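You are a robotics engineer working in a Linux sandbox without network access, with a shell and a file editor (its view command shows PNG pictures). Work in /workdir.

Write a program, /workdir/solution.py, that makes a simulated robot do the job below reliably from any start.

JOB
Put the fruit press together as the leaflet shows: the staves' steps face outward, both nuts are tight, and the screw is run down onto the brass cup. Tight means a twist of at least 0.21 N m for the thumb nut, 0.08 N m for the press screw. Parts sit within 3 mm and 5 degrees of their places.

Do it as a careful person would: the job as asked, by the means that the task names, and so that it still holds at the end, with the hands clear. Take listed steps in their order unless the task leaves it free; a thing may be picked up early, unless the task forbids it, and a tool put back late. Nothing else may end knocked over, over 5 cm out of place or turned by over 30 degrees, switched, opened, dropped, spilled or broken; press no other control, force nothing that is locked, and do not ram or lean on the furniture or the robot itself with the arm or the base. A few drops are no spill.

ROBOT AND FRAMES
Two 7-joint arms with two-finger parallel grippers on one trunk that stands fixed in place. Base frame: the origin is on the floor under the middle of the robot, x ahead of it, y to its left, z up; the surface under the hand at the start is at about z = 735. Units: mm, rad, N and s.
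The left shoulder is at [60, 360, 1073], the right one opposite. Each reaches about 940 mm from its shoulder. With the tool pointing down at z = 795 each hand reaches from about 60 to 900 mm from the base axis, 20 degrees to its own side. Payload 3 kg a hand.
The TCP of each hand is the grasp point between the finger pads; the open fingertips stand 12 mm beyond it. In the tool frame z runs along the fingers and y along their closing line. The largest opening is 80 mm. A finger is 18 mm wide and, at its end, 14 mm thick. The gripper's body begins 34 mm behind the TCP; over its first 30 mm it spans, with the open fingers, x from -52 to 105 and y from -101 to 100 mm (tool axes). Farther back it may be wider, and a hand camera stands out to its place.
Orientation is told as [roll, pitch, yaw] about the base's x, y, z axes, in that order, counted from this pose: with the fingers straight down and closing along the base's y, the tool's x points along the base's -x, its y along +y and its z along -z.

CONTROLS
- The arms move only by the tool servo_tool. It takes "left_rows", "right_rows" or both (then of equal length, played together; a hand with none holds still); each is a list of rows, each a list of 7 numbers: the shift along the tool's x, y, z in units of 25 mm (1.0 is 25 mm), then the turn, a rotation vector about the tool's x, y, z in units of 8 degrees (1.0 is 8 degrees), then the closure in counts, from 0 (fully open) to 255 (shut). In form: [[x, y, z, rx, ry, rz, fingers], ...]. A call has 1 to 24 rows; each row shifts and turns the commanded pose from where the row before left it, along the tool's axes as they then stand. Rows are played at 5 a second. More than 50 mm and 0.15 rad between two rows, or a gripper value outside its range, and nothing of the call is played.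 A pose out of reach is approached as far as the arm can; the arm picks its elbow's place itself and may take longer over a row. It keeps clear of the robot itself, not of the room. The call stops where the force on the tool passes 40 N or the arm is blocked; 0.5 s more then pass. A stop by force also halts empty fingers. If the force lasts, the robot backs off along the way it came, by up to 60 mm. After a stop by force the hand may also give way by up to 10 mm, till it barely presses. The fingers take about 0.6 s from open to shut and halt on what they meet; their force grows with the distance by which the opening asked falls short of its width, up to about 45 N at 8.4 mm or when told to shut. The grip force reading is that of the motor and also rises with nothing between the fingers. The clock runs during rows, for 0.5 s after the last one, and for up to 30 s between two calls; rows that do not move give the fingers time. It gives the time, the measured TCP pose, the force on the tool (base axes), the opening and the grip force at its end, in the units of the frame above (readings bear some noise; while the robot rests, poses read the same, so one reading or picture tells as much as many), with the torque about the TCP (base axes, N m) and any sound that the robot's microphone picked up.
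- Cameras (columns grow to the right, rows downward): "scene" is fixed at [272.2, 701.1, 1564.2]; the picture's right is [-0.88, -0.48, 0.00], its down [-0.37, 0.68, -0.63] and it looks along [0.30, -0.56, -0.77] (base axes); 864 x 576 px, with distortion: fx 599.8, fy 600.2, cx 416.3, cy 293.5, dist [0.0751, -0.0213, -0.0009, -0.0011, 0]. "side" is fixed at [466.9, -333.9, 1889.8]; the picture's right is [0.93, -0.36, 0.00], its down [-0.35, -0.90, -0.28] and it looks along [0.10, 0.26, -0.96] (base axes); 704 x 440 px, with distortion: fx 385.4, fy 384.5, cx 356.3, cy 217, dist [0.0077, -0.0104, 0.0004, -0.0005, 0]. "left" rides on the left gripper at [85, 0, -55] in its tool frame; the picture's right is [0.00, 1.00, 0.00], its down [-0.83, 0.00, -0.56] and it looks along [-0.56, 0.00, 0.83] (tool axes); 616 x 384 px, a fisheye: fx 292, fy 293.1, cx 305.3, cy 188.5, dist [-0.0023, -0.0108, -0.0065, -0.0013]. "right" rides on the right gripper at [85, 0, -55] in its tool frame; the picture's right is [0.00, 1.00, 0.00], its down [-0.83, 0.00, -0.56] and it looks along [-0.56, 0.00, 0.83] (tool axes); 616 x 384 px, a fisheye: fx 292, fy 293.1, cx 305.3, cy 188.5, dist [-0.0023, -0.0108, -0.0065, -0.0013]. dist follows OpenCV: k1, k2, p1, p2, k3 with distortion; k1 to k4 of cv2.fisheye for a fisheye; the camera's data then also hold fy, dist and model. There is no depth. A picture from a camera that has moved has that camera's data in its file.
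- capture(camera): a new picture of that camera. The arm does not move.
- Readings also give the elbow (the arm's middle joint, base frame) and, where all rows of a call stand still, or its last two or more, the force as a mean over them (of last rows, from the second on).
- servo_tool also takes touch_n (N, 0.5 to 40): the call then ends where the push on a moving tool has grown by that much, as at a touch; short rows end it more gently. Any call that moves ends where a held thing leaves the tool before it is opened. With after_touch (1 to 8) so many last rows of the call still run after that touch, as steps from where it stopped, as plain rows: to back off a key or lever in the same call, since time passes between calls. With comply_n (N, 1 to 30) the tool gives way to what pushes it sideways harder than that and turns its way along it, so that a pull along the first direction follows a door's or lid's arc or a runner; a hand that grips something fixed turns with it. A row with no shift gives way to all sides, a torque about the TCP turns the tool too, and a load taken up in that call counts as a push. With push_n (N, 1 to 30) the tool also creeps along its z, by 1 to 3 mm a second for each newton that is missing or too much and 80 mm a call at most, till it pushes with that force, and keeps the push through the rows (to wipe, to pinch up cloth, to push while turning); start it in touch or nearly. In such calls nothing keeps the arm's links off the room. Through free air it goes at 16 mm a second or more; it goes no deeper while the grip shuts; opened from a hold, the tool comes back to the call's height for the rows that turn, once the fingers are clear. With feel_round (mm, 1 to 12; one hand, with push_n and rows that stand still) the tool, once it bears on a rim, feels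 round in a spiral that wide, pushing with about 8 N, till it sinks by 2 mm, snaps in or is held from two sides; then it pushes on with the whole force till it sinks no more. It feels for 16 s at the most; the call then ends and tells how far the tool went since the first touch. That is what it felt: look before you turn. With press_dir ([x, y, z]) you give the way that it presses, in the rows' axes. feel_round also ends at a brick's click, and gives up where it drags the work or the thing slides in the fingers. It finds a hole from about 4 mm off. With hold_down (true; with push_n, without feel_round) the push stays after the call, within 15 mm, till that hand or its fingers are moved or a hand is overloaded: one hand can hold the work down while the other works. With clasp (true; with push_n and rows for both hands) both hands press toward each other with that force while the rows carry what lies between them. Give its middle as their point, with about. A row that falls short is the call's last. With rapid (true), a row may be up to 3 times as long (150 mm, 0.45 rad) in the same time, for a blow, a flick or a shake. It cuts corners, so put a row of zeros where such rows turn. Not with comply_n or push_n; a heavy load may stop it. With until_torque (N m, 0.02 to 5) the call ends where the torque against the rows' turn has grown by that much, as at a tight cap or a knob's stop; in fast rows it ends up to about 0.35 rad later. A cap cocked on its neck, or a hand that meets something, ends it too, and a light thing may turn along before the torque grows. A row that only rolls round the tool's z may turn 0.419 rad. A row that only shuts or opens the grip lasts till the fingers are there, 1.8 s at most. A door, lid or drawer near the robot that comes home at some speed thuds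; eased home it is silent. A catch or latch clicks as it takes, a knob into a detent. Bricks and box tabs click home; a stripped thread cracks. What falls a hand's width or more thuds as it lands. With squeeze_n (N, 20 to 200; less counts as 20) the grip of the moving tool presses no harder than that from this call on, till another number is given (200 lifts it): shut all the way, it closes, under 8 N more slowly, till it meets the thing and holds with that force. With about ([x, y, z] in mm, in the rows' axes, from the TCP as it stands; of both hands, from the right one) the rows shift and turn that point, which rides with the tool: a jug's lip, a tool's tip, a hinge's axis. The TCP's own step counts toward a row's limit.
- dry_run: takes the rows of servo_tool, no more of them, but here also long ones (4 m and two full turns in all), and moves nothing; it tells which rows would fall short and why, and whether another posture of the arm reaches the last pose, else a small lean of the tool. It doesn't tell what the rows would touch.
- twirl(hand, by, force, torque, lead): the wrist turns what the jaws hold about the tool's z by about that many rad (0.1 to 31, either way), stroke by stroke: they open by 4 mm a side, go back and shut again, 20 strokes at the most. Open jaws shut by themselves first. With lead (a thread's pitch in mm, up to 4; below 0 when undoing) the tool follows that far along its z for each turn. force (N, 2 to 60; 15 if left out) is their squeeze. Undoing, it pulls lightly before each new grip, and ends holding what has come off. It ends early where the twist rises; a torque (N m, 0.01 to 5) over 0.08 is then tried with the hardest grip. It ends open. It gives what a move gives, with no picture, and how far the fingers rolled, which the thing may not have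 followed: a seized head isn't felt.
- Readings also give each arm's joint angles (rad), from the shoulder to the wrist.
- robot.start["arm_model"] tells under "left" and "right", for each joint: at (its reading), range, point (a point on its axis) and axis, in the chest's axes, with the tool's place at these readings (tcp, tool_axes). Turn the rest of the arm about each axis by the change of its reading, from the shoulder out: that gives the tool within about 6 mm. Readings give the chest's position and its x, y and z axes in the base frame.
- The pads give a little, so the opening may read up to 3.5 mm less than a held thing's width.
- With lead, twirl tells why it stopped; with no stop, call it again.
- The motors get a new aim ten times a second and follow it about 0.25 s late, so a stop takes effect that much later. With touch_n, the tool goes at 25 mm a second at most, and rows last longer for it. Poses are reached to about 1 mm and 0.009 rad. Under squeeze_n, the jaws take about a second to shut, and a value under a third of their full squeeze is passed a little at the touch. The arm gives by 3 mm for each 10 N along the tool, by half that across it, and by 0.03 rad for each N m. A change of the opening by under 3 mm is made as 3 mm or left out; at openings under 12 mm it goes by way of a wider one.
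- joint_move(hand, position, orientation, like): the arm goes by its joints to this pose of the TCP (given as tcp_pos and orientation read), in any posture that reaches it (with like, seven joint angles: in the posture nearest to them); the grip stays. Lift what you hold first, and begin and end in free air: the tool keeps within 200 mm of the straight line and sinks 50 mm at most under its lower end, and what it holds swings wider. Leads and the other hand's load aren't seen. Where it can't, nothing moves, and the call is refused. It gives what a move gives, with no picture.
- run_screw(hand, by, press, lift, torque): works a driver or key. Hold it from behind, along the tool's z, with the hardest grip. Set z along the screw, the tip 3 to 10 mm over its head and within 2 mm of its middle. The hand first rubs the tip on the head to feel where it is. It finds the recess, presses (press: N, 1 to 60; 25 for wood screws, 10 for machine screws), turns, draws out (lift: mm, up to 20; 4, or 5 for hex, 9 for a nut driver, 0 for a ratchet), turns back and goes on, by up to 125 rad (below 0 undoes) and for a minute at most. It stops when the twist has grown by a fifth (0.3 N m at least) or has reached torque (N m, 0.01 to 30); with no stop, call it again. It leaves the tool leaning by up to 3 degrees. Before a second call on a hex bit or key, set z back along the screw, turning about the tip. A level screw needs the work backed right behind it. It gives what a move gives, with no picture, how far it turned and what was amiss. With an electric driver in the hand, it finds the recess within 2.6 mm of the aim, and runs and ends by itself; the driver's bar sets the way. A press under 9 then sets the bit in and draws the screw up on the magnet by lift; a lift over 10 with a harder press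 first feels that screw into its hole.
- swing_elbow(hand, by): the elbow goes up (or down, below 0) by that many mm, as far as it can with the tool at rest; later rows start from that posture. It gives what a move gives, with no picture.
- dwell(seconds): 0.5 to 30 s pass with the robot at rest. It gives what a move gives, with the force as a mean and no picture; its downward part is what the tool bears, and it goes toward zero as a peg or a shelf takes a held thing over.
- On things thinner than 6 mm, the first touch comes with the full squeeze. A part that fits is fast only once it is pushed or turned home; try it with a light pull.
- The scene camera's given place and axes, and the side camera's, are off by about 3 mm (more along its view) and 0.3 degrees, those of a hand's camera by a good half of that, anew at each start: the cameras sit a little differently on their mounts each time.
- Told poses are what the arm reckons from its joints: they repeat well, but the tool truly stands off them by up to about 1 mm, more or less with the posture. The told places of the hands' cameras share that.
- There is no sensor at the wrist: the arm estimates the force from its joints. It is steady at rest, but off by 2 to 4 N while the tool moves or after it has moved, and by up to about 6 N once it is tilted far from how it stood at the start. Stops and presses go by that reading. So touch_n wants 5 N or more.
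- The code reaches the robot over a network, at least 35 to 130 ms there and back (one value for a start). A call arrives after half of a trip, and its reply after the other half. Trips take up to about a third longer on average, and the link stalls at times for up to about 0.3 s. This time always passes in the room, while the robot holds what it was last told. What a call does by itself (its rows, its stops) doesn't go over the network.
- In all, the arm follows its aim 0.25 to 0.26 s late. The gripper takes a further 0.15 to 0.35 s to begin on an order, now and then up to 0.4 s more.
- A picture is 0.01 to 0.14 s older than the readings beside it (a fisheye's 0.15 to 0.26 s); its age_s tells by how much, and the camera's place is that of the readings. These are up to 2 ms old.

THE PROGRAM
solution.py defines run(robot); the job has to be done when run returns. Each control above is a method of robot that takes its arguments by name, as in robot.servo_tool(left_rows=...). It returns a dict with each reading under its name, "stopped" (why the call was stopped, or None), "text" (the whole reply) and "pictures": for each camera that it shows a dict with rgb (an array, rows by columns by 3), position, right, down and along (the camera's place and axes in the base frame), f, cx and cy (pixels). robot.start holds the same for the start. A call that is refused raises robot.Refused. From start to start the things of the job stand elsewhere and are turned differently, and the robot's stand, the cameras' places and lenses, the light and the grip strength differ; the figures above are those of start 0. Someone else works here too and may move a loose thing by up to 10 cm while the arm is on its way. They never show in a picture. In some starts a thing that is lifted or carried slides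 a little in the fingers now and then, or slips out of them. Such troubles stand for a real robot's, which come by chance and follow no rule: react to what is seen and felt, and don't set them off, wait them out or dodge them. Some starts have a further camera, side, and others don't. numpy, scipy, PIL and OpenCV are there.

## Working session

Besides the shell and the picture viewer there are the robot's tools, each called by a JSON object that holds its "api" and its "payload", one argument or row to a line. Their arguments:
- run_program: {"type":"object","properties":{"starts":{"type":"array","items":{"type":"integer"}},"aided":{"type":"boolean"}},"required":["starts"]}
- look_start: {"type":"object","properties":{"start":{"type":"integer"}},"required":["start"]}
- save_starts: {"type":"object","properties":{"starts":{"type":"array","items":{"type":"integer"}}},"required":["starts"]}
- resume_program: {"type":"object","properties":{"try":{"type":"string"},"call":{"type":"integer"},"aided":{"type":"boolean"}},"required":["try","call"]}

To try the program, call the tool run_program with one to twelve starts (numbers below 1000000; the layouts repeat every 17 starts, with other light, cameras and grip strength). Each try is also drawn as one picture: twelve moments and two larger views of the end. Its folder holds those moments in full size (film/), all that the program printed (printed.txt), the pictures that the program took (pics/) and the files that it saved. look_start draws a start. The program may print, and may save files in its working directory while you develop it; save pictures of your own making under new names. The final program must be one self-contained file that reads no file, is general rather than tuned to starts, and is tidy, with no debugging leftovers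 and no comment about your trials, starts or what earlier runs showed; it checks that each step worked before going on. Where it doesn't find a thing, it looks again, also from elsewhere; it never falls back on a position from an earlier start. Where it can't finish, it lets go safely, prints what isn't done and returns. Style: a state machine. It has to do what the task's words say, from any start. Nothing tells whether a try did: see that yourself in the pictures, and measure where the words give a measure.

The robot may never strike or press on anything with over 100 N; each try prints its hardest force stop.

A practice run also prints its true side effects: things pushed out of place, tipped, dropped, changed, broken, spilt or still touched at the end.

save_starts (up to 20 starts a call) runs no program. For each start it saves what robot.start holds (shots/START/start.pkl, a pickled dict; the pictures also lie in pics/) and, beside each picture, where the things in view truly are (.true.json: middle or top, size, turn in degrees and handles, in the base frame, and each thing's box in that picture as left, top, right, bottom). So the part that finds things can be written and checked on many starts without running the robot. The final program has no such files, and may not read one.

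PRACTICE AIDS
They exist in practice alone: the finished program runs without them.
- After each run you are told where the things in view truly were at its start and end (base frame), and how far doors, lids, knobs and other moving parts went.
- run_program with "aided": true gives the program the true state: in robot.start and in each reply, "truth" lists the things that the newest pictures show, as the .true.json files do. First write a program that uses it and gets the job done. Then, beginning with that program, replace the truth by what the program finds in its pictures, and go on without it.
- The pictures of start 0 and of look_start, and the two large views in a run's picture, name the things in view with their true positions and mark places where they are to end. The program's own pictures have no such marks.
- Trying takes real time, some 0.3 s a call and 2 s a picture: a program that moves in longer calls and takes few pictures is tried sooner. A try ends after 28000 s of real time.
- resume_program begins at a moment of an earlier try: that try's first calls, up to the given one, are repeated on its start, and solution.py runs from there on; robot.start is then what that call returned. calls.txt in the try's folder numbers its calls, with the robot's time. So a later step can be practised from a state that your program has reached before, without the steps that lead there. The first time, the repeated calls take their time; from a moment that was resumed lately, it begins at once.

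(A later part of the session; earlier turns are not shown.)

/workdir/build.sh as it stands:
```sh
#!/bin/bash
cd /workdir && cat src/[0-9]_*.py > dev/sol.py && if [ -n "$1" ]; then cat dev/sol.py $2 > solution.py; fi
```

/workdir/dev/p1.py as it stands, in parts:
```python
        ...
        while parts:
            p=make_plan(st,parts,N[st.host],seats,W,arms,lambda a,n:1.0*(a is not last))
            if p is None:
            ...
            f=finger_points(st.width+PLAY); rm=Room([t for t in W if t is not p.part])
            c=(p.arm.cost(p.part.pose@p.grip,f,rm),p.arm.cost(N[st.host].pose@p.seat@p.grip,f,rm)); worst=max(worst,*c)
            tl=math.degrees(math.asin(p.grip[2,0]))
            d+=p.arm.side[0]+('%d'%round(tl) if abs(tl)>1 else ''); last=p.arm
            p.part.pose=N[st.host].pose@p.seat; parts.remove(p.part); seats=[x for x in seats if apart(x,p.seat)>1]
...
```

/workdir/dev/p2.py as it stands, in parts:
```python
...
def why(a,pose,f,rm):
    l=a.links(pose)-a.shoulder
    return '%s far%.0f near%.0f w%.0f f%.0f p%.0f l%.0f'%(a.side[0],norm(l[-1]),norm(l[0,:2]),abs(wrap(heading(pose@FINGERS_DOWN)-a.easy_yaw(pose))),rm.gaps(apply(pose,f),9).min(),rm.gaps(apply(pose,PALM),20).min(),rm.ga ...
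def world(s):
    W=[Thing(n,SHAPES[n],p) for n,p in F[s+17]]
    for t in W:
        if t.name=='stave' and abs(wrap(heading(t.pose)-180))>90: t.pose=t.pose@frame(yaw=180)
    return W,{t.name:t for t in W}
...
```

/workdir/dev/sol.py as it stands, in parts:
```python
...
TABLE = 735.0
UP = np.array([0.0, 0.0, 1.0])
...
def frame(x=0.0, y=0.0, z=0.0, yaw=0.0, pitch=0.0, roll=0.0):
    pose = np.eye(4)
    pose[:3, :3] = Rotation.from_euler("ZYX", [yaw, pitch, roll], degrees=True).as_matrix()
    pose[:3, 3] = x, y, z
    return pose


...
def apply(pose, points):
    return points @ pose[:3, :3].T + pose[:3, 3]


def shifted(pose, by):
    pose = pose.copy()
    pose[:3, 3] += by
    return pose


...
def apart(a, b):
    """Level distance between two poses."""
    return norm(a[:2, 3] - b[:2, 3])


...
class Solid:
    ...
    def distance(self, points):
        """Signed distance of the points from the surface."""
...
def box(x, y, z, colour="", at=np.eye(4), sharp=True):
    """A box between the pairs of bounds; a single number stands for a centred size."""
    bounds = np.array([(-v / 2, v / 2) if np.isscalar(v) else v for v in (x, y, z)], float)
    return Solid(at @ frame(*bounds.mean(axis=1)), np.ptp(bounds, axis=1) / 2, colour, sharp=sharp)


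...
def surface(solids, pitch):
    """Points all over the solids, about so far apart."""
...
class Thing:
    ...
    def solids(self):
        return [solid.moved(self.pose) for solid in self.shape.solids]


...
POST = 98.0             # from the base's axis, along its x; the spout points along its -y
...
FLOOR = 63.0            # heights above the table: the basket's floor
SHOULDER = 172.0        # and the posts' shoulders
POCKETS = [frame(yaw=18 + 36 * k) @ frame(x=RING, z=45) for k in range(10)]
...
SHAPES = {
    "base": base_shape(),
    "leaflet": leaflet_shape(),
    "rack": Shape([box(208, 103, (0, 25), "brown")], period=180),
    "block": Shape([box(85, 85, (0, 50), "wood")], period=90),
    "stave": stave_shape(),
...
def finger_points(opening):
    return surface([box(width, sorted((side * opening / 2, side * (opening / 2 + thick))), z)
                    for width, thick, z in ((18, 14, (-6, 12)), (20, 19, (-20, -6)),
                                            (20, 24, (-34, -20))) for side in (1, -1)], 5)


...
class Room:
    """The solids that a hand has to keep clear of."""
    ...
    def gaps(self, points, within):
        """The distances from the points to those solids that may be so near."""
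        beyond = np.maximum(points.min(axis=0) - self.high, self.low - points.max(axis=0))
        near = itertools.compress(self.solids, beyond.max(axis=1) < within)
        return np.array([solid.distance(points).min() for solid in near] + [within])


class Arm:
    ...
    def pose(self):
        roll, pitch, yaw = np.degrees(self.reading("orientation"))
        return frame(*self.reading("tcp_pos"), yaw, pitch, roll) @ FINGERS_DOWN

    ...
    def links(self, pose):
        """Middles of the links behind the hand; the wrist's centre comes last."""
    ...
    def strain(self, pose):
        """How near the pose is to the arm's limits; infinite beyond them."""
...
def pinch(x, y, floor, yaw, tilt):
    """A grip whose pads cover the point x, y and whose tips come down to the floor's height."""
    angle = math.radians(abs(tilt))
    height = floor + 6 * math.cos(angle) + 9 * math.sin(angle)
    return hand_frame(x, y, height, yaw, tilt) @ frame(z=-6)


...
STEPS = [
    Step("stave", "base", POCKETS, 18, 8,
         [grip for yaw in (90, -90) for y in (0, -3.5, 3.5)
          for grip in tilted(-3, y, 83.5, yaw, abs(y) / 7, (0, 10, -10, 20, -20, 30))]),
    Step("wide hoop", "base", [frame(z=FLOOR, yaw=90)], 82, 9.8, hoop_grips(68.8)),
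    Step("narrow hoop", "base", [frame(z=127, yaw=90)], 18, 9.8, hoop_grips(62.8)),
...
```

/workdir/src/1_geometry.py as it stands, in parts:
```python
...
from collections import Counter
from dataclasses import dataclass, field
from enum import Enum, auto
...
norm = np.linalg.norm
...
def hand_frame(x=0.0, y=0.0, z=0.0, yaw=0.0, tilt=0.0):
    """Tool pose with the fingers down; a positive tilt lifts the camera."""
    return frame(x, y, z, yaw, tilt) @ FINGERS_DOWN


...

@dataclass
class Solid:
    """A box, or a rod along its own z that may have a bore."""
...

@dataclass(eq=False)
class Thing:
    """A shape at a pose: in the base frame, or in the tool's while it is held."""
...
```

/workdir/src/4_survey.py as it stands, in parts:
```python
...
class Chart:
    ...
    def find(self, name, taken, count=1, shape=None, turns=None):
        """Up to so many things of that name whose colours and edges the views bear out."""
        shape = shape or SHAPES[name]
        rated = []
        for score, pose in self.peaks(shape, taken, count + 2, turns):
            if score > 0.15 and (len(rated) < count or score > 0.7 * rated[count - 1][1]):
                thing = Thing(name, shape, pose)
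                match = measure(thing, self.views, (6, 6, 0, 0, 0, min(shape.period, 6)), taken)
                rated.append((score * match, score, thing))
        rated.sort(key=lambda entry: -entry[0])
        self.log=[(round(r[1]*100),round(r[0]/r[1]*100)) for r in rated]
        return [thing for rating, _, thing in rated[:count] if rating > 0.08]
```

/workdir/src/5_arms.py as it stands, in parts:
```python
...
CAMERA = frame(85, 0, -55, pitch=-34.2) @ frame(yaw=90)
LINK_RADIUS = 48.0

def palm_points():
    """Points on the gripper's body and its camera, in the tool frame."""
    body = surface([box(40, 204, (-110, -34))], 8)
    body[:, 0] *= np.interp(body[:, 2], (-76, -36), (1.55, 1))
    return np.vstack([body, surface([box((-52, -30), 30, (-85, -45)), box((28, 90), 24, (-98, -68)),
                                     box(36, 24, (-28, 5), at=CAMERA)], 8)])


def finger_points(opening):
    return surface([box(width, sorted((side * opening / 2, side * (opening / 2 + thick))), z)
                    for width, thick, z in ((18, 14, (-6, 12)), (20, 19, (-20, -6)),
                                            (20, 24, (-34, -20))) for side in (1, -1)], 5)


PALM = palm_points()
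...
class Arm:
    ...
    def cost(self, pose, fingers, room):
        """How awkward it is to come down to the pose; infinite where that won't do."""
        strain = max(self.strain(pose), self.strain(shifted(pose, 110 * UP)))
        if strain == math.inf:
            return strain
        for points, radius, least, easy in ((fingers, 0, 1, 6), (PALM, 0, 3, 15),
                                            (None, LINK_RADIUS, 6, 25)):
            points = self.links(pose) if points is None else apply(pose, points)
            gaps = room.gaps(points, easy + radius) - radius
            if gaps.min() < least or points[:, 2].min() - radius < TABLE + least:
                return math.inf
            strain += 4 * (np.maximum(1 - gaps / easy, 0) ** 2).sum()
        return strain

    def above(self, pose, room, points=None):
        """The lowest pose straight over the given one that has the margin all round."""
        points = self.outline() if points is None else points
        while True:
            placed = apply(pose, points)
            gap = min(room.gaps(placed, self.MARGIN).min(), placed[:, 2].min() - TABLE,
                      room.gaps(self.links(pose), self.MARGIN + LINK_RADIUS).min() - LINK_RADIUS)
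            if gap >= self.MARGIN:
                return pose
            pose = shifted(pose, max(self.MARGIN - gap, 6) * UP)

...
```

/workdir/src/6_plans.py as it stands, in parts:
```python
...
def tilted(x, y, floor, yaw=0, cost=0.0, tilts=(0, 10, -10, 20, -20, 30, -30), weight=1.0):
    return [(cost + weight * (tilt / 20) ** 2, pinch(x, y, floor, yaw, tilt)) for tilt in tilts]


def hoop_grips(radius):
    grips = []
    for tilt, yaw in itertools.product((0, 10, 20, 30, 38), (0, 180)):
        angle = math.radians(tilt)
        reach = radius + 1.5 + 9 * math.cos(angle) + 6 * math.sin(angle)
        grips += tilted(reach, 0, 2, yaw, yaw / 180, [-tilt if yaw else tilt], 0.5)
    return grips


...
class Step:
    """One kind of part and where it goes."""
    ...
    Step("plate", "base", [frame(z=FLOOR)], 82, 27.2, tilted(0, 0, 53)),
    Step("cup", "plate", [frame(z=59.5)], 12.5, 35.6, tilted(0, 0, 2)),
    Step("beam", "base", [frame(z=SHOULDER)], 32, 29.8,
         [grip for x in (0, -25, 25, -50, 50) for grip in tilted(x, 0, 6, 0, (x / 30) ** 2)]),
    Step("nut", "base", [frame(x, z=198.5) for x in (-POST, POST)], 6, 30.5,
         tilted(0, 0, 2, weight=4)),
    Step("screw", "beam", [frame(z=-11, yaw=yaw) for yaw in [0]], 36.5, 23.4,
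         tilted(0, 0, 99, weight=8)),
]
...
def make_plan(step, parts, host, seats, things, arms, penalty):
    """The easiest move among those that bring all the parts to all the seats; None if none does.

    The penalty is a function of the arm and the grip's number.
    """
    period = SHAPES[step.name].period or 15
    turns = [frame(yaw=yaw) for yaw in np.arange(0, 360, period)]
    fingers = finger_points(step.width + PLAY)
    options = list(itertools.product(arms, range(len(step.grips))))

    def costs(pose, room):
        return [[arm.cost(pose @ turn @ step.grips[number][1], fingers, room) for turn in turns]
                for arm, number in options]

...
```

View /workdir/out/a.png

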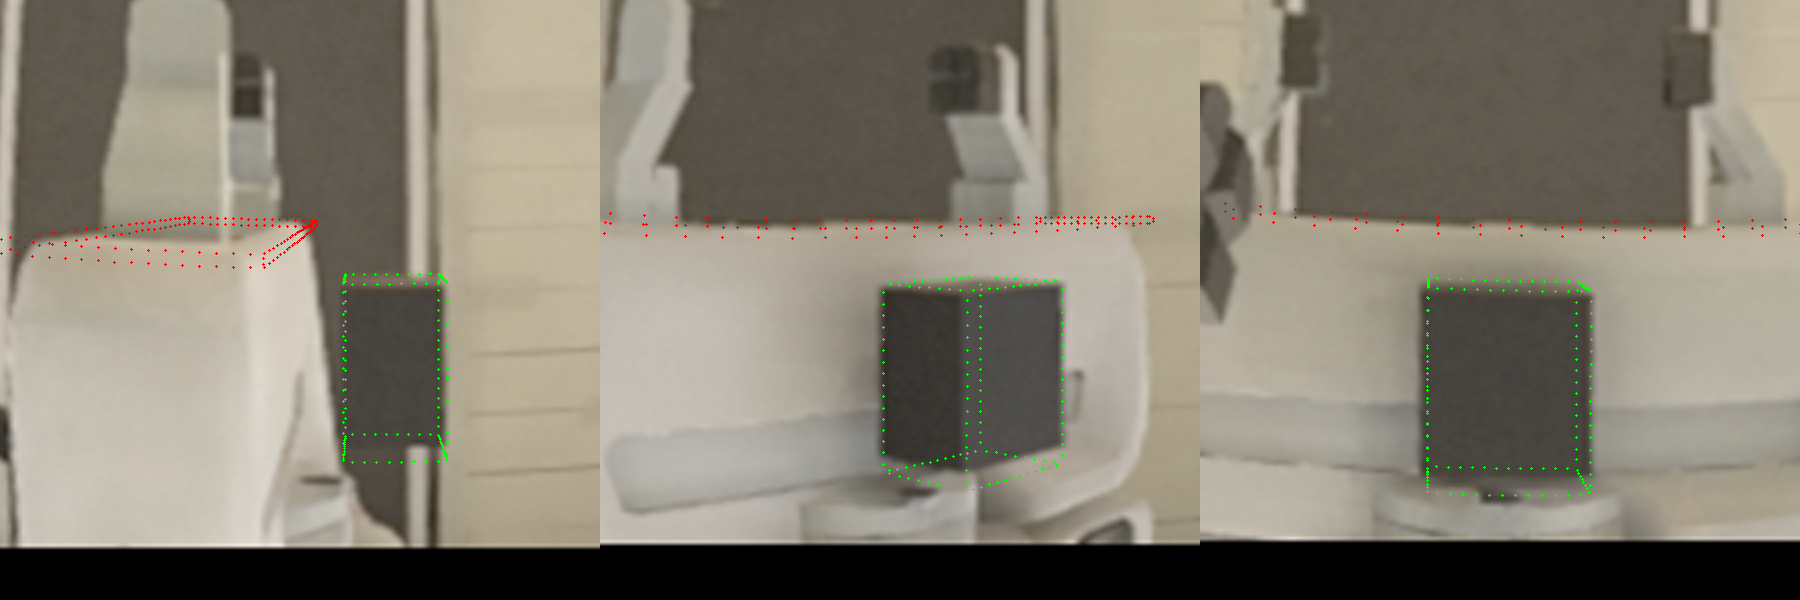

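```bash
cd /workdir; python3 - <<'E'
p='src/5_arms.py'; s=open(p).read()
old=s[s.index("def palm_points"):s.index("def finger_points")]
new='''def palm_points():
    """Points on the gripper's body and on what stands out from it, in the tool frame."""
    body = surface([box(40, 204, (-110, -34))], 8)
    body[:, 0] *= np.interp(body[:, 2], (-76, -36), (1.55, 1))
    fittings = [box((-52, -30), 32, (-82, -46)), box((28, 90), 24, (-98, -68)),
                box(36, 24, (-28, 5), at=CAMERA)]
    return np.vstack([body, surface(fittings, 8), surface([box(56, (-92, -44), (-150, -110))], 14)])


'''
s=s.replace(old,new)
s=s.replace("(PALM, 0, 3, 15)","(PALM, 0, 2, 15)").replace("(None, LINK_RADIUS, 6, 25)","(None, LINK_RADIUS, 3, 25)")
s=s.replace('''            strain += 4 * (np.maximum(1 - gaps / easy, 0) ** 2).sum()''','''            strain += (np.maximum(easy / gaps - 1, 0) * least).sum()''')
open(p,'w').write(s)
p='src/6_plans.py'; s=open(p).read()
s=s.replace('''    Step("cup", "plate", [frame(z=59.5)], 12.5, 35.6, tilted(0, 0, 2)),
''','''    Step("cup", "plate", [frame(z=59.5)], 12.5, 35.6, low_grips(8)),
''')
s=s.replace('''         [grip for x in (0, -25, 25, -50, 50) for grip in tilted(x, 0, 6, 0, (x / 30) ** 2)]),
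''','''         [grip for x in (0, -25, 25, -50, 50) for grip in tilted(x, 0, 6, 0, (x / 30) ** 2)]
         + [grip for yaw in range(15, 180, 15) for grip in tilted(0, 0, 17.5, yaw, 6)]),
''')
s=s.replace('''    Step("nut", "base", [frame(x, z=198.5) for x in (-POST, POST)], 6, 30.5,
         tilted(0, 0, 2, weight=4)),
    Step("screw", "beam", [frame(z=-11, yaw=yaw) for yaw in [0]], 36.5, 23.4,
         tilted(0, 0, 99, weight=8)),''','''    Step("nut", "base", [frame(x, z=198.5) for x in (-POST, POST)], 6, 30.5, low_grips(6)),
    Step("screw", "beam", [frame(z=-11)], 36.5, 23.4, tilted(0, 0, 99, weight=20)),''')
s=s.replace('''def hoop_grips''','''def low_grips(highest):
    """Grips for a low round part; those that are high or off its middle serve in tight places."""
    return tilted(0, 0, 2, weight=2) + [
        grip for x in (0, -5) for grip in tilted(x, 0, highest, 0, 5 - x, (0, 6, 12, 15, 22))]


def hoop_grips''')
s=s.replace("period = SHAPES[step.name].period or 15","period = SHAPES[step.name].period or 10")
open(p,'w').write(s)
E
./build.sh; cd dev; python3 p1.py | cut -d'|' -f2-
```

```text
[ 0. -0.  0. -0. -0. -0.] 1310 520
 wid l20/4 | nar l-10/1 | pla r/2 | cup r/5 | bea r-20/2 | nut rr/1 | scr r/1 8s
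 wid r20/1 | nar l-10/1 | pla r/2 | cup r/2 | bea r20/7 | nut rr/1 | scr r/1 11s
 wid l20/3 | nar l-10/1 | pla r/2 | cup r/3 | bea r/1 | nut rr-10/1 | scr r/1 11s
 wid l20/1 | nar l-10/1 | pla l-10/2 | cup l-10/3 | bea r-10/1 | nut rr-20/1 | scr r/5 11s
 wid l20/1 | nar l10/2 | pla l/2 | cup r6/7 | bea r10/2 | nut rr/1 | scr r/1 11s
 wid l20/1 | nar l10/1 | pla r/1 | cup r/2 | bea r/1 | nut rr/1 | scr r/1 11s
 wid l20/1 | nar l10/1 | pla r/2 | cup r-10/6 | bea r/4 | nut rr/5 | scr r/1 10s
 wid l20/1 | nar l-10/1 | pla l/2 | cup r/2 | bea r/1 | nut rr10/1 | scr r/1 12s
 wid l20/1 | nar l-10/1 | pla r/2 | cup r-10/3 | bea r10/2 | nut rr-10/1 | scr r/1 7s
 wid l20/1 | nar l10/2 | pla l/2 | cup r/2 | bea r/6 | nut rr/1 | scr r/1 9s
 wid l20/1 | nar l10/1 | pla l/2 | cup  NONE1/0 | bea r-10/1 | nut rl/1 | scr r/2 7s
 wid l20/1 | nar l10/1 | pla l/2 | cup r10/4 | bea r-20/1 | nut rr/1 | scr r/1 7s
 wid r20/2 | nar l-20/1 | pla r/2 | cup r/2 | bea  NONE1/0 | nut rr/1 | scr r/1 9s
 wid l20/1 | nar l-10/1 | pla l/2 | cup r/2 | bea r/1 | nut rr/1 | scr r/1 8s
 wid l20/1 | nar l10/1 | pla r/2 | cup r-10/3 | bea r/1 | nut rr-10/1 | scr r/1 9s
 wid l20/1 | nar l10/1 | pla l/2 | cup r/2 | bea r-20/2 | nut r10r10/1 | scr r/1 8s
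 wid l20/1 | nar l10/1 | pla r/2 | cup r/2 | bea r/1 | nut rr-10/1 | scr r/1 9s
```

```bash
cd /workdir/dev; cat > p3.py <<'E'
from p2 import *
def full(s,k):
    W,N=world(s)
    for st in STEPS[:k]:
        for x,se in zip([w for w in W if w.name==st.name],st.seats): x.pose=N[st.host].pose@se
    return W,N
def best(W,t,grips,w,n=4):
    rm=Room([x for x in W if x is not t]); res=[]
    for a in arms:
      for key in grips:
        p=t.pose@pinch(*key) if len(key)==5 else t.pose@frame(yaw=key[0])@pinch(*key[1:])
        if max(a.strain(p),a.strain(shifted(p,110*UP)))<99:
            P=apply(p,PALM); d=[(min(s.distance(P).min() for s in x.solids()),x.name) for x in W if x is not t and apart(x.pose,t.pose)<400]
            L=a.links(p); e=[(min(s.distance(L).min() for s in x.solids())-48,x.name) for x in W if x is not t and apart(x.pose,t.pose)<400]
            res.append((round(min(min(d)[0],min(e)[0]),1),key,why(a,p,finger_points(w),rm),min(d)[1],min(e)[1]))
    res.sort(reverse=True)
    for r in res[:n]: print(r)
if __name__=='__main__':
  W,N=full(10,4); best(W,N['cup'],[(y,x,0,8,0,t) for y in range(120,220,10) for x in (0,-5) for t in (12,13,14,15,18)],50,6)
  W,N=full(12,5); best(W,N['beam'],[(0,0,17.5,y,t) for y in range(0,360,15) for t in (0,5,10,15,20,-10)],46,6)
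  print([(x.name,apply(x.pose,np.array([[-98,0,0],[98,0,0]])).round()) for x in W if x.name=='base'])
E
python3 p3.py | sed 's/np.float64//g'
```

```text
((1.0), (160, -5, 0, 8, 0, 15), 'l far713 near785 w131 f9 p1 l5', 'base', 'stave')
((0.6), (140, -5, 0, 8, 0, 15), 'l far715 near787 w151 f9 p1 l7', 'base', 'stave')
((0.6), (130, -5, 0, 8, 0, 18), 'l far710 near781 w161 f9 p1 l3', 'base', 'stave')
((0.5), (170, -5, 0, 8, 0, 15), 'l far715 near786 w121 f9 p1 l3', 'base', 'stave')
((-0.6), (150, -5, 0, 8, 0, 15), 'l far714 near785 w141 f9 p-1 l6', 'base', 'stave')
((-0.8), (160, 0, 0, 8, 0, 13), 'l far714 near787 w131 f9 p-1 l10', 'base', 'stave')
((2.6), (0, 0, 17.5, 90, 15), 'r far666 near738 w131 f9 p9 l3', 'base', 'base')
((0.7), (0, 0, 17.5, 180, 20), 'r far712 near791 w139 f9 p1 l19', 'leaflet', 'base')
((0.3), (0, 0, 17.5, 180, 15), 'r far711 near791 w139 f9 p0 l7', 'base', 'base')
((0.1), (0, 0, 17.5, 105, 15), 'r far666 near739 w146 f9 p0 l3', 'base', 'base')
((-2.0), (0, 0, 17.5, 165, 20), 'r far694 near772 w154 f9 p-2 l12', 'base', 'base')
((-3.1), (0, 0, 17.5, 75, 15), 'r far668 near741 w116 f9 p10 l-3', 'base', 'base')
[('base', array([[ 749., -188.,  735.],
       [ 557., -151.,  735.]]))]
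```

```bash
cd /workdir/dev; grep -n "F \[" ../runs/008_start0/printed.txt | sed -n '10,24p' | cut -c1-170; cat > p4.py <<'E'
from p3 import *
def best2(W,t,keys,w,n=5):
    res=[]; near=[x for x in W if x is not t and apart(x.pose,t.pose)<400]; rm=Room(near)
    for a in arms:
      for y,x,fl,yy,tl,ro in keys:
        p=t.pose@frame(yaw=y)@pinch(x,0,fl,yy,tl)@frame(z=6)@frame(roll=ro)@frame(z=-6)
        low=apply(p,finger_points(w))[:,2].min()-TABLE
        if low<1: p=shifted(p,(1-low)*UP)
        if max(a.strain(p),a.strain(shifted(p,110*UP)))<99:
            g=min(rm.gaps(apply(p,PALM),25).min(),rm.gaps(a.links(p),80).min()-48)
            res.append((round(g,1),(y,x,fl,yy,tl,ro),round(low,1),why(a,p,finger_points(w),rm)))
    res.sort(reverse=True)
    for ro in sorted({abs(k[5]) for k in keys}):
        for r in [r for r in res if abs(r[1][5])==ro][:n]: print(r)
W,N=full(10,4); best2(W,N['cup'],[(y,x,8,0,t,r) for y in range(120,250,10) for x in (0,-5) for t in (0,4,8,12,15) for r in (0,6,-6,12,-12,18,-18)],46,3)
W,N=full(12,5); best2(W,N['beam'],[(y,x,8,0,t,r) for y in (0,180) for x in (0,-20,20,-35,35,-50,50) for t in (0,10,20,30,-10,-20,-30) for r in (0,6,-6,12,-12)],44,4)
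E
python3 p4.py | sed 's/np.float64//g'
```

```text
11:r dwell t 326.9 at [ 753.9 -402.   864.3] err [-0.1 -0.2 -0.9] [-0.1 -0.   0. ] F [0.7, 1.1, 0.1] T [-0.22, 0.05, -0.18] w 48.8 0.0
12:r  t 332.0 at [ 753.  -401.9  754.2] err [-1.   0.1 -0.8] [-0.2 -0.1  0. ] F [0.9, 0.1, 1.8] T [-0.26, 0.21, -0.28] w 48.8 0.0
13:r dwell t 333.1 at [ 753.1 -401.7  754.5] err [-0.3  0.2 -0. ] [ 0.1  0.  -0. ] F [1.2, 1.1, 0.6] T [-0.31, 0.27, -0.25] w 48.8 0.1
14:r grip 255 t 334.9 at [ 753.3 -402.2  754.6] err [-0.1 -0.3  0.1] [0.3 0.1 0. ] F [1.4, -0.2, 0.5] T [0.05, 0.41, -0.13] w 29.9 45.5
15:r  t 336.3 at [ 754.2 -401.8  864.5] err [ 0.2  0.2 -0.5] [0.2 0.2 0. ] F [0.6, 1.0, -2.5] T [-0.05, 0.14, -0.19] w 29.9 44.9
16:r dwell t 337.4 at [ 754.3 -401.8  864.4] err [ 0.2  0.1 -0.3] [0.2 0.  0. ] F [0.7, 0.8, -2.5] T [-0.03, 0.15, -0.2] w 29.9 45.2
17:r  t 339.0 at [ 754.1 -402.3 1005.5] err [ 0.1 -0.3  0.5] [0.2 0.1 0. ] F [-0.6, 1.0, -2.3] T [-0.17, 0.08, -0.18] w 29.9 45.1
18:r  t 341.4 at [ 580.8 -122.2 1004.2] err [ 0.   0.  -0.8] [-0.2  0.   0.2] F [0.1, -0.2, -2.6] T [-0.23, 0.07, -0.29] w 29.9 45.1
19:r  t 342.2 at [ 581.  -121.7  968.2] err [0.2 0.5 0.2] [-0.1 -0.1  0. ] F [1.5, 0.0, -1.4] T [-0.08, 0.36, -0.29] w 29.9 44.8
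20:r  t 343.0 at [ 580.8 -122.   965.7] err [ 0.   0.2 -0.3] [-0.1  0.   0. ] F [1.8, -0.7, -1.8] T [-0.05, 0.35, -0.3] w 29.9 45.5
21:r dwell t 344.1 at [ 580.8 -122.   965.8] err [ 0.   0.1 -0. ] [-0.1  0.   0. ] F [1.8, -0.9, -2.0] T [-0.03, 0.35, -0.3] w 29.9 44.9
22:r  t 348.0 at [ 581.1 -122.6  926.7] err [ 0.3 -0.4  6.7] [-0.2  0.   0. ] F [1.0, -1.0, -3.5] T [0.09, 0.21, 0.06] w 29.9 44.4
24:r dwell t 349.1 at [ 581.3 -122.5  926.7] err [0.2 0.1 0. ] [ 0.1 -0.  -0. ] F [1.0, -0.2, -3.7] T [0.02, 0.18, 0.04] w 29.9 44.7
((1.0), (160, -5, 8, 0, 15, 0), (8.0), 'l far713 near785 w131 f9 p1 l5')
((0.6), (140, -5, 8, 0, 15, 0), (8.0), 'l far715 near787 w151 f9 p1 l7')
((0.5), (170, -5, 8, 0, 15, 0), (8.0), 'l far715 near786 w121 f9 p1 l3')
((0.9), (170, -5, 8, 0, 15, -6), (4.3), 'l far711 near781 w122 f9 p1 l4')
((0.7), (160, -5, 8, 0, 15, -6), (4.3), 'l far713 near784 w132 f9 p1 l5')
((-0.3), (170, 0, 8, 0, 12, -6), (4.2), 'l far714 near787 w122 f9 p-0 l10')
((1.5), (160, -5, 8, 0, 15, -12), (0.7), 'l far713 near784 w133 f9 p1 l5')
((0.1), (170, -5, 8, 0, 15, -12), (0.7), 'l far708 near777 w123 f9 p1 l0')
((-0.1), (180, -5, 8, 0, 12, -12), (0.6), 'l far711 near782 w112 f9 p-0 l4')
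((4.3), (170, -5, 8, 0, 12, -18), (-2.9), 'l far713 near785 w123 f9 p4 l9')
((3.0), (160, -5, 8, 0, 15, -18), (-2.8), 'l far714 near785 w133 f9 p3 l9')
((1.1), (190, -5, 8, 0, 8, -18), (-3.0), 'l far709 near780 w102 f9 p1 l5')
((-1.7), (180, 0, 8, 0, 20, 0), (8.0), 'r far713 near791 w139 f9 p-2 l13')
((-1.7), (0, 0, 8, 0, -20, 0), (8.0), 'r far713 near791 w41 f9 p-2 l13')
((-1.9), (180, 50, 8, 0, 10, 0), (8.0), 'r far712 near791 w136 f9 p-2 l24')
((-1.9), (0, -50, 8, 0, -10, 0), (8.0), 'r far712 near791 w44 f9 p-2 l24')
((4.8), (180, 50, 8, 0, 10, -6), (4.3), 'r far692 near769 w136 f9 p5 l21')
((4.8), (0, -50, 8, 0, -10, 6), (4.3), 'r far692 near769 w44 f9 p5 l21')
((2.2), (180, 50, 8, 0, 20, -6), (4.5), 'r far695 near771 w137 f9 p2 l32')
((2.2), (0, -50, 8, 0, -20, 6), (4.5), 'r far695 near771 w43 f9 p2 l32')
((7.8), (180, 50, 8, 0, 30, -12), (1.6), 'r far682 near753 w139 f9 p8 l32')
((7.8), (0, -50, 8, 0, -30, 12), (1.6), 'r far682 near753 w41 f9 p8 l32')
((7.5), (180, 50, 8, 0, 20, -12), (1.1), 'r far677 near749 w138 f9 p7 l32')
((7.5), (0, -50, 8, 0, -20, 12), (1.1), 'r far677 near749 w42 f9 p7 l32')
```

```bash
cd /workdir; python3 - <<'E'
p='src/5_arms.py'; s=open(p).read()
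old=s[s.index("        for points, radius, least, easy in"):s.index("    def above")]
new='''        for points, radius, easy in ((apply(pose, fingers), 0, 6), (apply(pose, PALM), 0, 15),
                                     (self.links(pose), LINK_RADIUS, 25)):
            gaps = room.gaps(points, easy + radius) - radius
            if gaps.min() < -1 or points[:, 2].min() - radius < TABLE + 0.5:
                return math.inf
            strain += easy / 4 * np.maximum((easy + 1.5) / (gaps + 1.5) - 1, 0).sum()
        return strain

'''
s=s.replace(old,new)
open(p,'w').write(s)
p='src/4_survey.py'; s=open(p).read()
s=s.replace("        self.log=[(round(r[1]*100),round(r[0]/r[1]*100)) for r in rated]\n","")
open(p,'w').write(s)
E
cat > src/6_plans.py <<'E'
# ---------------------------------------------------------------- the leaflet's steps

@dataclass
class Grip:
    """A way to hold a part: the tool's pose in the part's frame."""
    pose: np.ndarray
    cost: float = 0.0
    roll: float = 0.0       # how far the hand leans along its closing line while it closes

    @property
    def approach(self):
        return self.pose @ frame(z=6, roll=self.roll) @ frame(z=-6)

    @property
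    def upright(self):
        return self.pose[2, 2] < -0.999 and norm(self.pose[:2, 3]) < 0.1


def pinches(x, y, floor, yaw=0, tilts=(0, 10, -10, 20, -20, 30, -30), cost=0.0, weight=1.0, roll=0):
    """Grips whose pads cover the point x, y and whose tips come down to the floor's height."""
    grips = []
    for tilt in tilts:
        height = floor + 6 * math.cos(math.radians(tilt)) + 9 * math.sin(math.radians(abs(tilt)))
        grips.append(Grip(hand_frame(x, y, height, yaw, tilt) @ frame(z=-6),
                          cost + weight * (tilt / 20) ** 2, roll))
    return grips


def stave_grips():
    return [grip for yaw in (90, -90) for y in (0, -3.5, 3.5)
            for grip in pinches(-3, y, 83.5, yaw, (0, 10, -10, 20, -20, 30), abs(y) / 7)]


def hoop_grips(radius):
    """By a lug, the hand leaning outward."""
    grips = []
    for tilt in (0, 10, 20, 30, 38):
        x = radius + 1.5 + 9 * math.cos(math.radians(tilt)) + 6 * math.sin(math.radians(tilt))
        grips += pinches(x, 0, 2, 0, [tilt], 0, 0.5) + pinches(x, 0, 2, 180, [-tilt], 1, 0.5)
    return grips


def low_grips(highest):
    """For a low round part; those that are high or off its middle serve in tight places."""
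    return pinches(0, 0, 2, weight=3) + [
        grip for x in (0, -5) for grip in pinches(x, 0, highest, 0, (0, 6, 12, 15, 22), 5 - x)]


def beam_grips():
    """By its sides, or else by its bush."""
    return ([grip for x in (0, -25, 25, -50, 50) for roll in (0, 9, -9) for grip in
             pinches(x, 0, 7.5 if roll else 5, cost=(x / 25) ** 2 + abs(roll) / 2, roll=roll)]
            + [grip for yaw in range(15, 180, 15) for grip in pinches(0, 0, 17.5, yaw, cost=10)])


@dataclass
class Step:
    """One kind of part and where it goes."""
    name: str
    host: str           # the thing that takes it
    seats: list         # its poses in the host's frame
    depth: float        # how far above its seat it begins to go in
    width: float        # of the place where it is held
    grips: list
    thread: float = 0.0     # how far it is then screwed down


STEPS = [
    Step("stave", "base", POCKETS, 18, 8, stave_grips()),
    Step("wide hoop", "base", [frame(z=FLOOR, yaw=90)], 82, 9.8, hoop_grips(68.8)),
    Step("narrow hoop", "base", [frame(z=127, yaw=90)], 18, 9.8, hoop_grips(62.8)),
    Step("plate", "base", [frame(z=FLOOR)], 82, 27.2, pinches(0, 0, 53)),
    Step("cup", "plate", [frame(z=59.5)], 12.5, 35.6, low_grips(8)),
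    Step("beam", "base", [frame(z=SHOULDER)], 32, 29.8, beam_grips()),
    Step("nut", "base", [frame(x, z=198.5) for x in (-POST, POST)], 6, 30.5, low_grips(6), 9.5),
    Step("screw", "beam", [frame(z=-11)], 36.5, 23.4, pinches(0, 0, 99, weight=20), 21.5),
]
PLAY = 16.0     # how much wider than a part the fingers open


@dataclass
class Plan:
    """Which arm takes which part where, and how it holds it."""
    step: Step
    arm: Arm
    part: Thing
    grip: Grip
    host: Thing
    seat: np.ndarray    # the part's pose to be, in the host's frame

    @property
    def target(self):
        return self.host.pose @ self.seat


def make_plan(step, parts, host, things, arms, penalty):
    """The easiest of the moves that bring all the parts to the step's seats, or None.

    The penalty is a further cost for an arm and a grip.
    """
    turns = [frame(yaw=yaw) for yaw in np.arange(0, 360, SHAPES[step.name].period or 10)]
    fingers = finger_points(step.width + PLAY)
    options = list(itertools.product(arms, step.grips))
    picks, puts = [], []
    for part in parts:
        room = Room([thing for thing in things if thing is not part])
        picks.append([[arm.cost(part.pose @ turn @ grip.approach, fingers, room) for turn in turns]
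                      for arm, grip in options])
    room = Room([thing for thing in things if [thing] != parts])
    for seat in step.seats:
        puts.append([[arm.cost(host.pose @ seat @ turn @ grip.pose, fingers, room)
                      for turn in turns] for arm, grip in options])
    total = (np.min(picks, axis=2)[:, None] + np.min(puts, axis=2)[None]
             + [grip.cost + penalty(arm, grip) for arm, grip in options])
    best = total.min(axis=2)
    i, j = min(zip(*linear_sum_assignment(np.minimum(best, 1000))), key=lambda pair: best[pair])
    if best[i, j] == math.inf:
        return None
    k = np.argmin(total[i, j])
    arm, grip = options[k]
    parts[i].pose = parts[i].pose @ turns[np.argmin(picks[i][k])]
    return Plan(step, arm, parts[i], grip, host, step.seats[j] @ turns[np.argmin(puts[j][k])])


E
sed -i 's/from dataclasses import dataclass, field/from dataclasses import dataclass, field, replace/' src/1_geometry.py
sed -i 's/^@dataclass\nclass Grip/@dataclass(eq=False)\nclass Grip/' src/6_plans.py
python3 - <<'E'
p='/workdir/src/6_plans.py'; s=open(p).read()
s=s.replace("@dataclass\nclass Grip","@dataclass(eq=False)\nclass Grip"); open(p,'w').write(s)
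p='/workdir/dev/p1.py'; s=open(p).read()
s=s.replace("make_plan(st,parts,N[st.host],seats,W,arms,","make_plan(replace(st,seats=seats),parts,N[st.host],W,arms,").replace("p.part.pose@p.grip,","p.part.pose@p.grip.approach,").replace("p.seat@p.grip,","p.seat@p.grip.pose,").replace("p.grip[2,0]","p.grip.pose[2,0]").replace("last=p.arm","last=p.arm; d+='R'*(p.grip.roll!=0)+('*%.0f'%p.grip.cost if p.grip.cost>3 else '')")
open(p,'w').write(s)
E
./build.sh; cd dev; python3 p1.py
```

```text
[ 0. -0.  0. -0. -0. -0.] 1310 520
0 sta rrrrr-10r10ll-10l-10r-10/4 | wid l20/4 | nar l-10/1 | pla r/2 | cup r*5/6 | bea r-20/3 | nut rr/1 | scr r/1 9s
1 sta rrr-10r10r10rr-10l-10r20r/4 | wid r20/2 | nar l-10/1 | pla r/2 | cup r/2 | bea r-20R*6/2 | nut rr/1 | scr r/1 8s
2 sta rrrr-10r10r-20ll-20l-20r10/4 | wid l20/3 | nar l-10/1 | pla r/2 | cup r/3 | bea r/1 | nut rr-10/1 | scr r/1 8s
3 sta lll-10l10ll10l-20r10r-10l-10/10 | wid l20/2 | nar l-10/1 | pla l/3 | cup l-10/3 | bea r-10/1 | nut rr-20/1 | scr r/5 7s
4 sta lll-10l10rr-10ll-10ll/2 | wid l20/2 | nar l10/2 | pla l/2 | cup r6*5/8 | bea r10*4/3 | nut rr/1 | scr r/1 8s
5 sta rrr-10r10r10rl-10lr-10r/4 | wid l20/2 | nar l10/1 | pla r/2 | cup r/2 | bea r/1 | nut rr/1 | scr r/1 8s
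6 sta lll10l-10r-10r10r-20r-10l-20l10/3 | wid l20/2 | nar l10/1 | pla r/2 | cup r-10/7 | bea r/4 | nut rr/7 | scr r/1 7s
7 sta lllll10ll-10l10l-10l20/1 | wid l20/1 | nar l-10/1 | pla l/2 | cup r/3 | bea r/1 | nut rr/2 | scr r/1 9s
8 sta rrr-10r10r10l-10r-10rr20r/4 | wid l20/2 | nar l-10/1 | pla r/2 | cup r-10/3 | bea r10/3 | nut rr-10/1 | scr r/1 8s
9 sta lllll-10rr-10r-10l-10l/3 | wid l20/2 | nar l10/2 | pla l/2 | cup r/3 | bea r-20R*6/1 | nut rr/1 | scr r/1 8s
10 sta lll-10ll10ll10l-10ll/3 | wid l20/2 | nar l10/1 | pla l/2 | cup l15*11/103 | bea r-10/1 | nut rl/1 | scr r/2 7s
11 sta lll-10l10rr-10r10rll/2 | wid l20/1 | nar l10/1 | pla l/2 | cup r10/5 | bea r-20*5/1 | nut rr/1 | scr r/1 9s
12 sta rrrr-10r-20ll-10r-10r20r-10/4 | wid r20/2 | nar l-20/1 | pla r/2 | cup r/3 | bea r-20R*10/9 | nut rr/1 | scr r/1 8s
13 sta lll10l-10rr10r-10lll/2 | wid l20/1 | nar l-10/1 | pla l/2 | cup r/2 | bea r/1 | nut rr/1 | scr r/1 10s
14 sta ll-10l10l-10l20r-10r10r-10l10r/4 | wid l20/2 | nar l10/1 | pla r/2 | cup r-10/3 | bea r/1 | nut rr-10/1 | scr r/1 8s
15 sta lll-10l10l-10rr-10rll/2 | wid l20/1 | nar l10/1 | pla l/2 | cup r/2 | bea r-30*3/1 | nut r10r10/1 | scr r/1 11s
16 sta lll-10rr-10r10r-10rll/3 | wid l20/2 | nar l10/1 | pla r/2 | cup r/2 | bea r/1 | nut rr-10/1 | scr r/1 8s
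```

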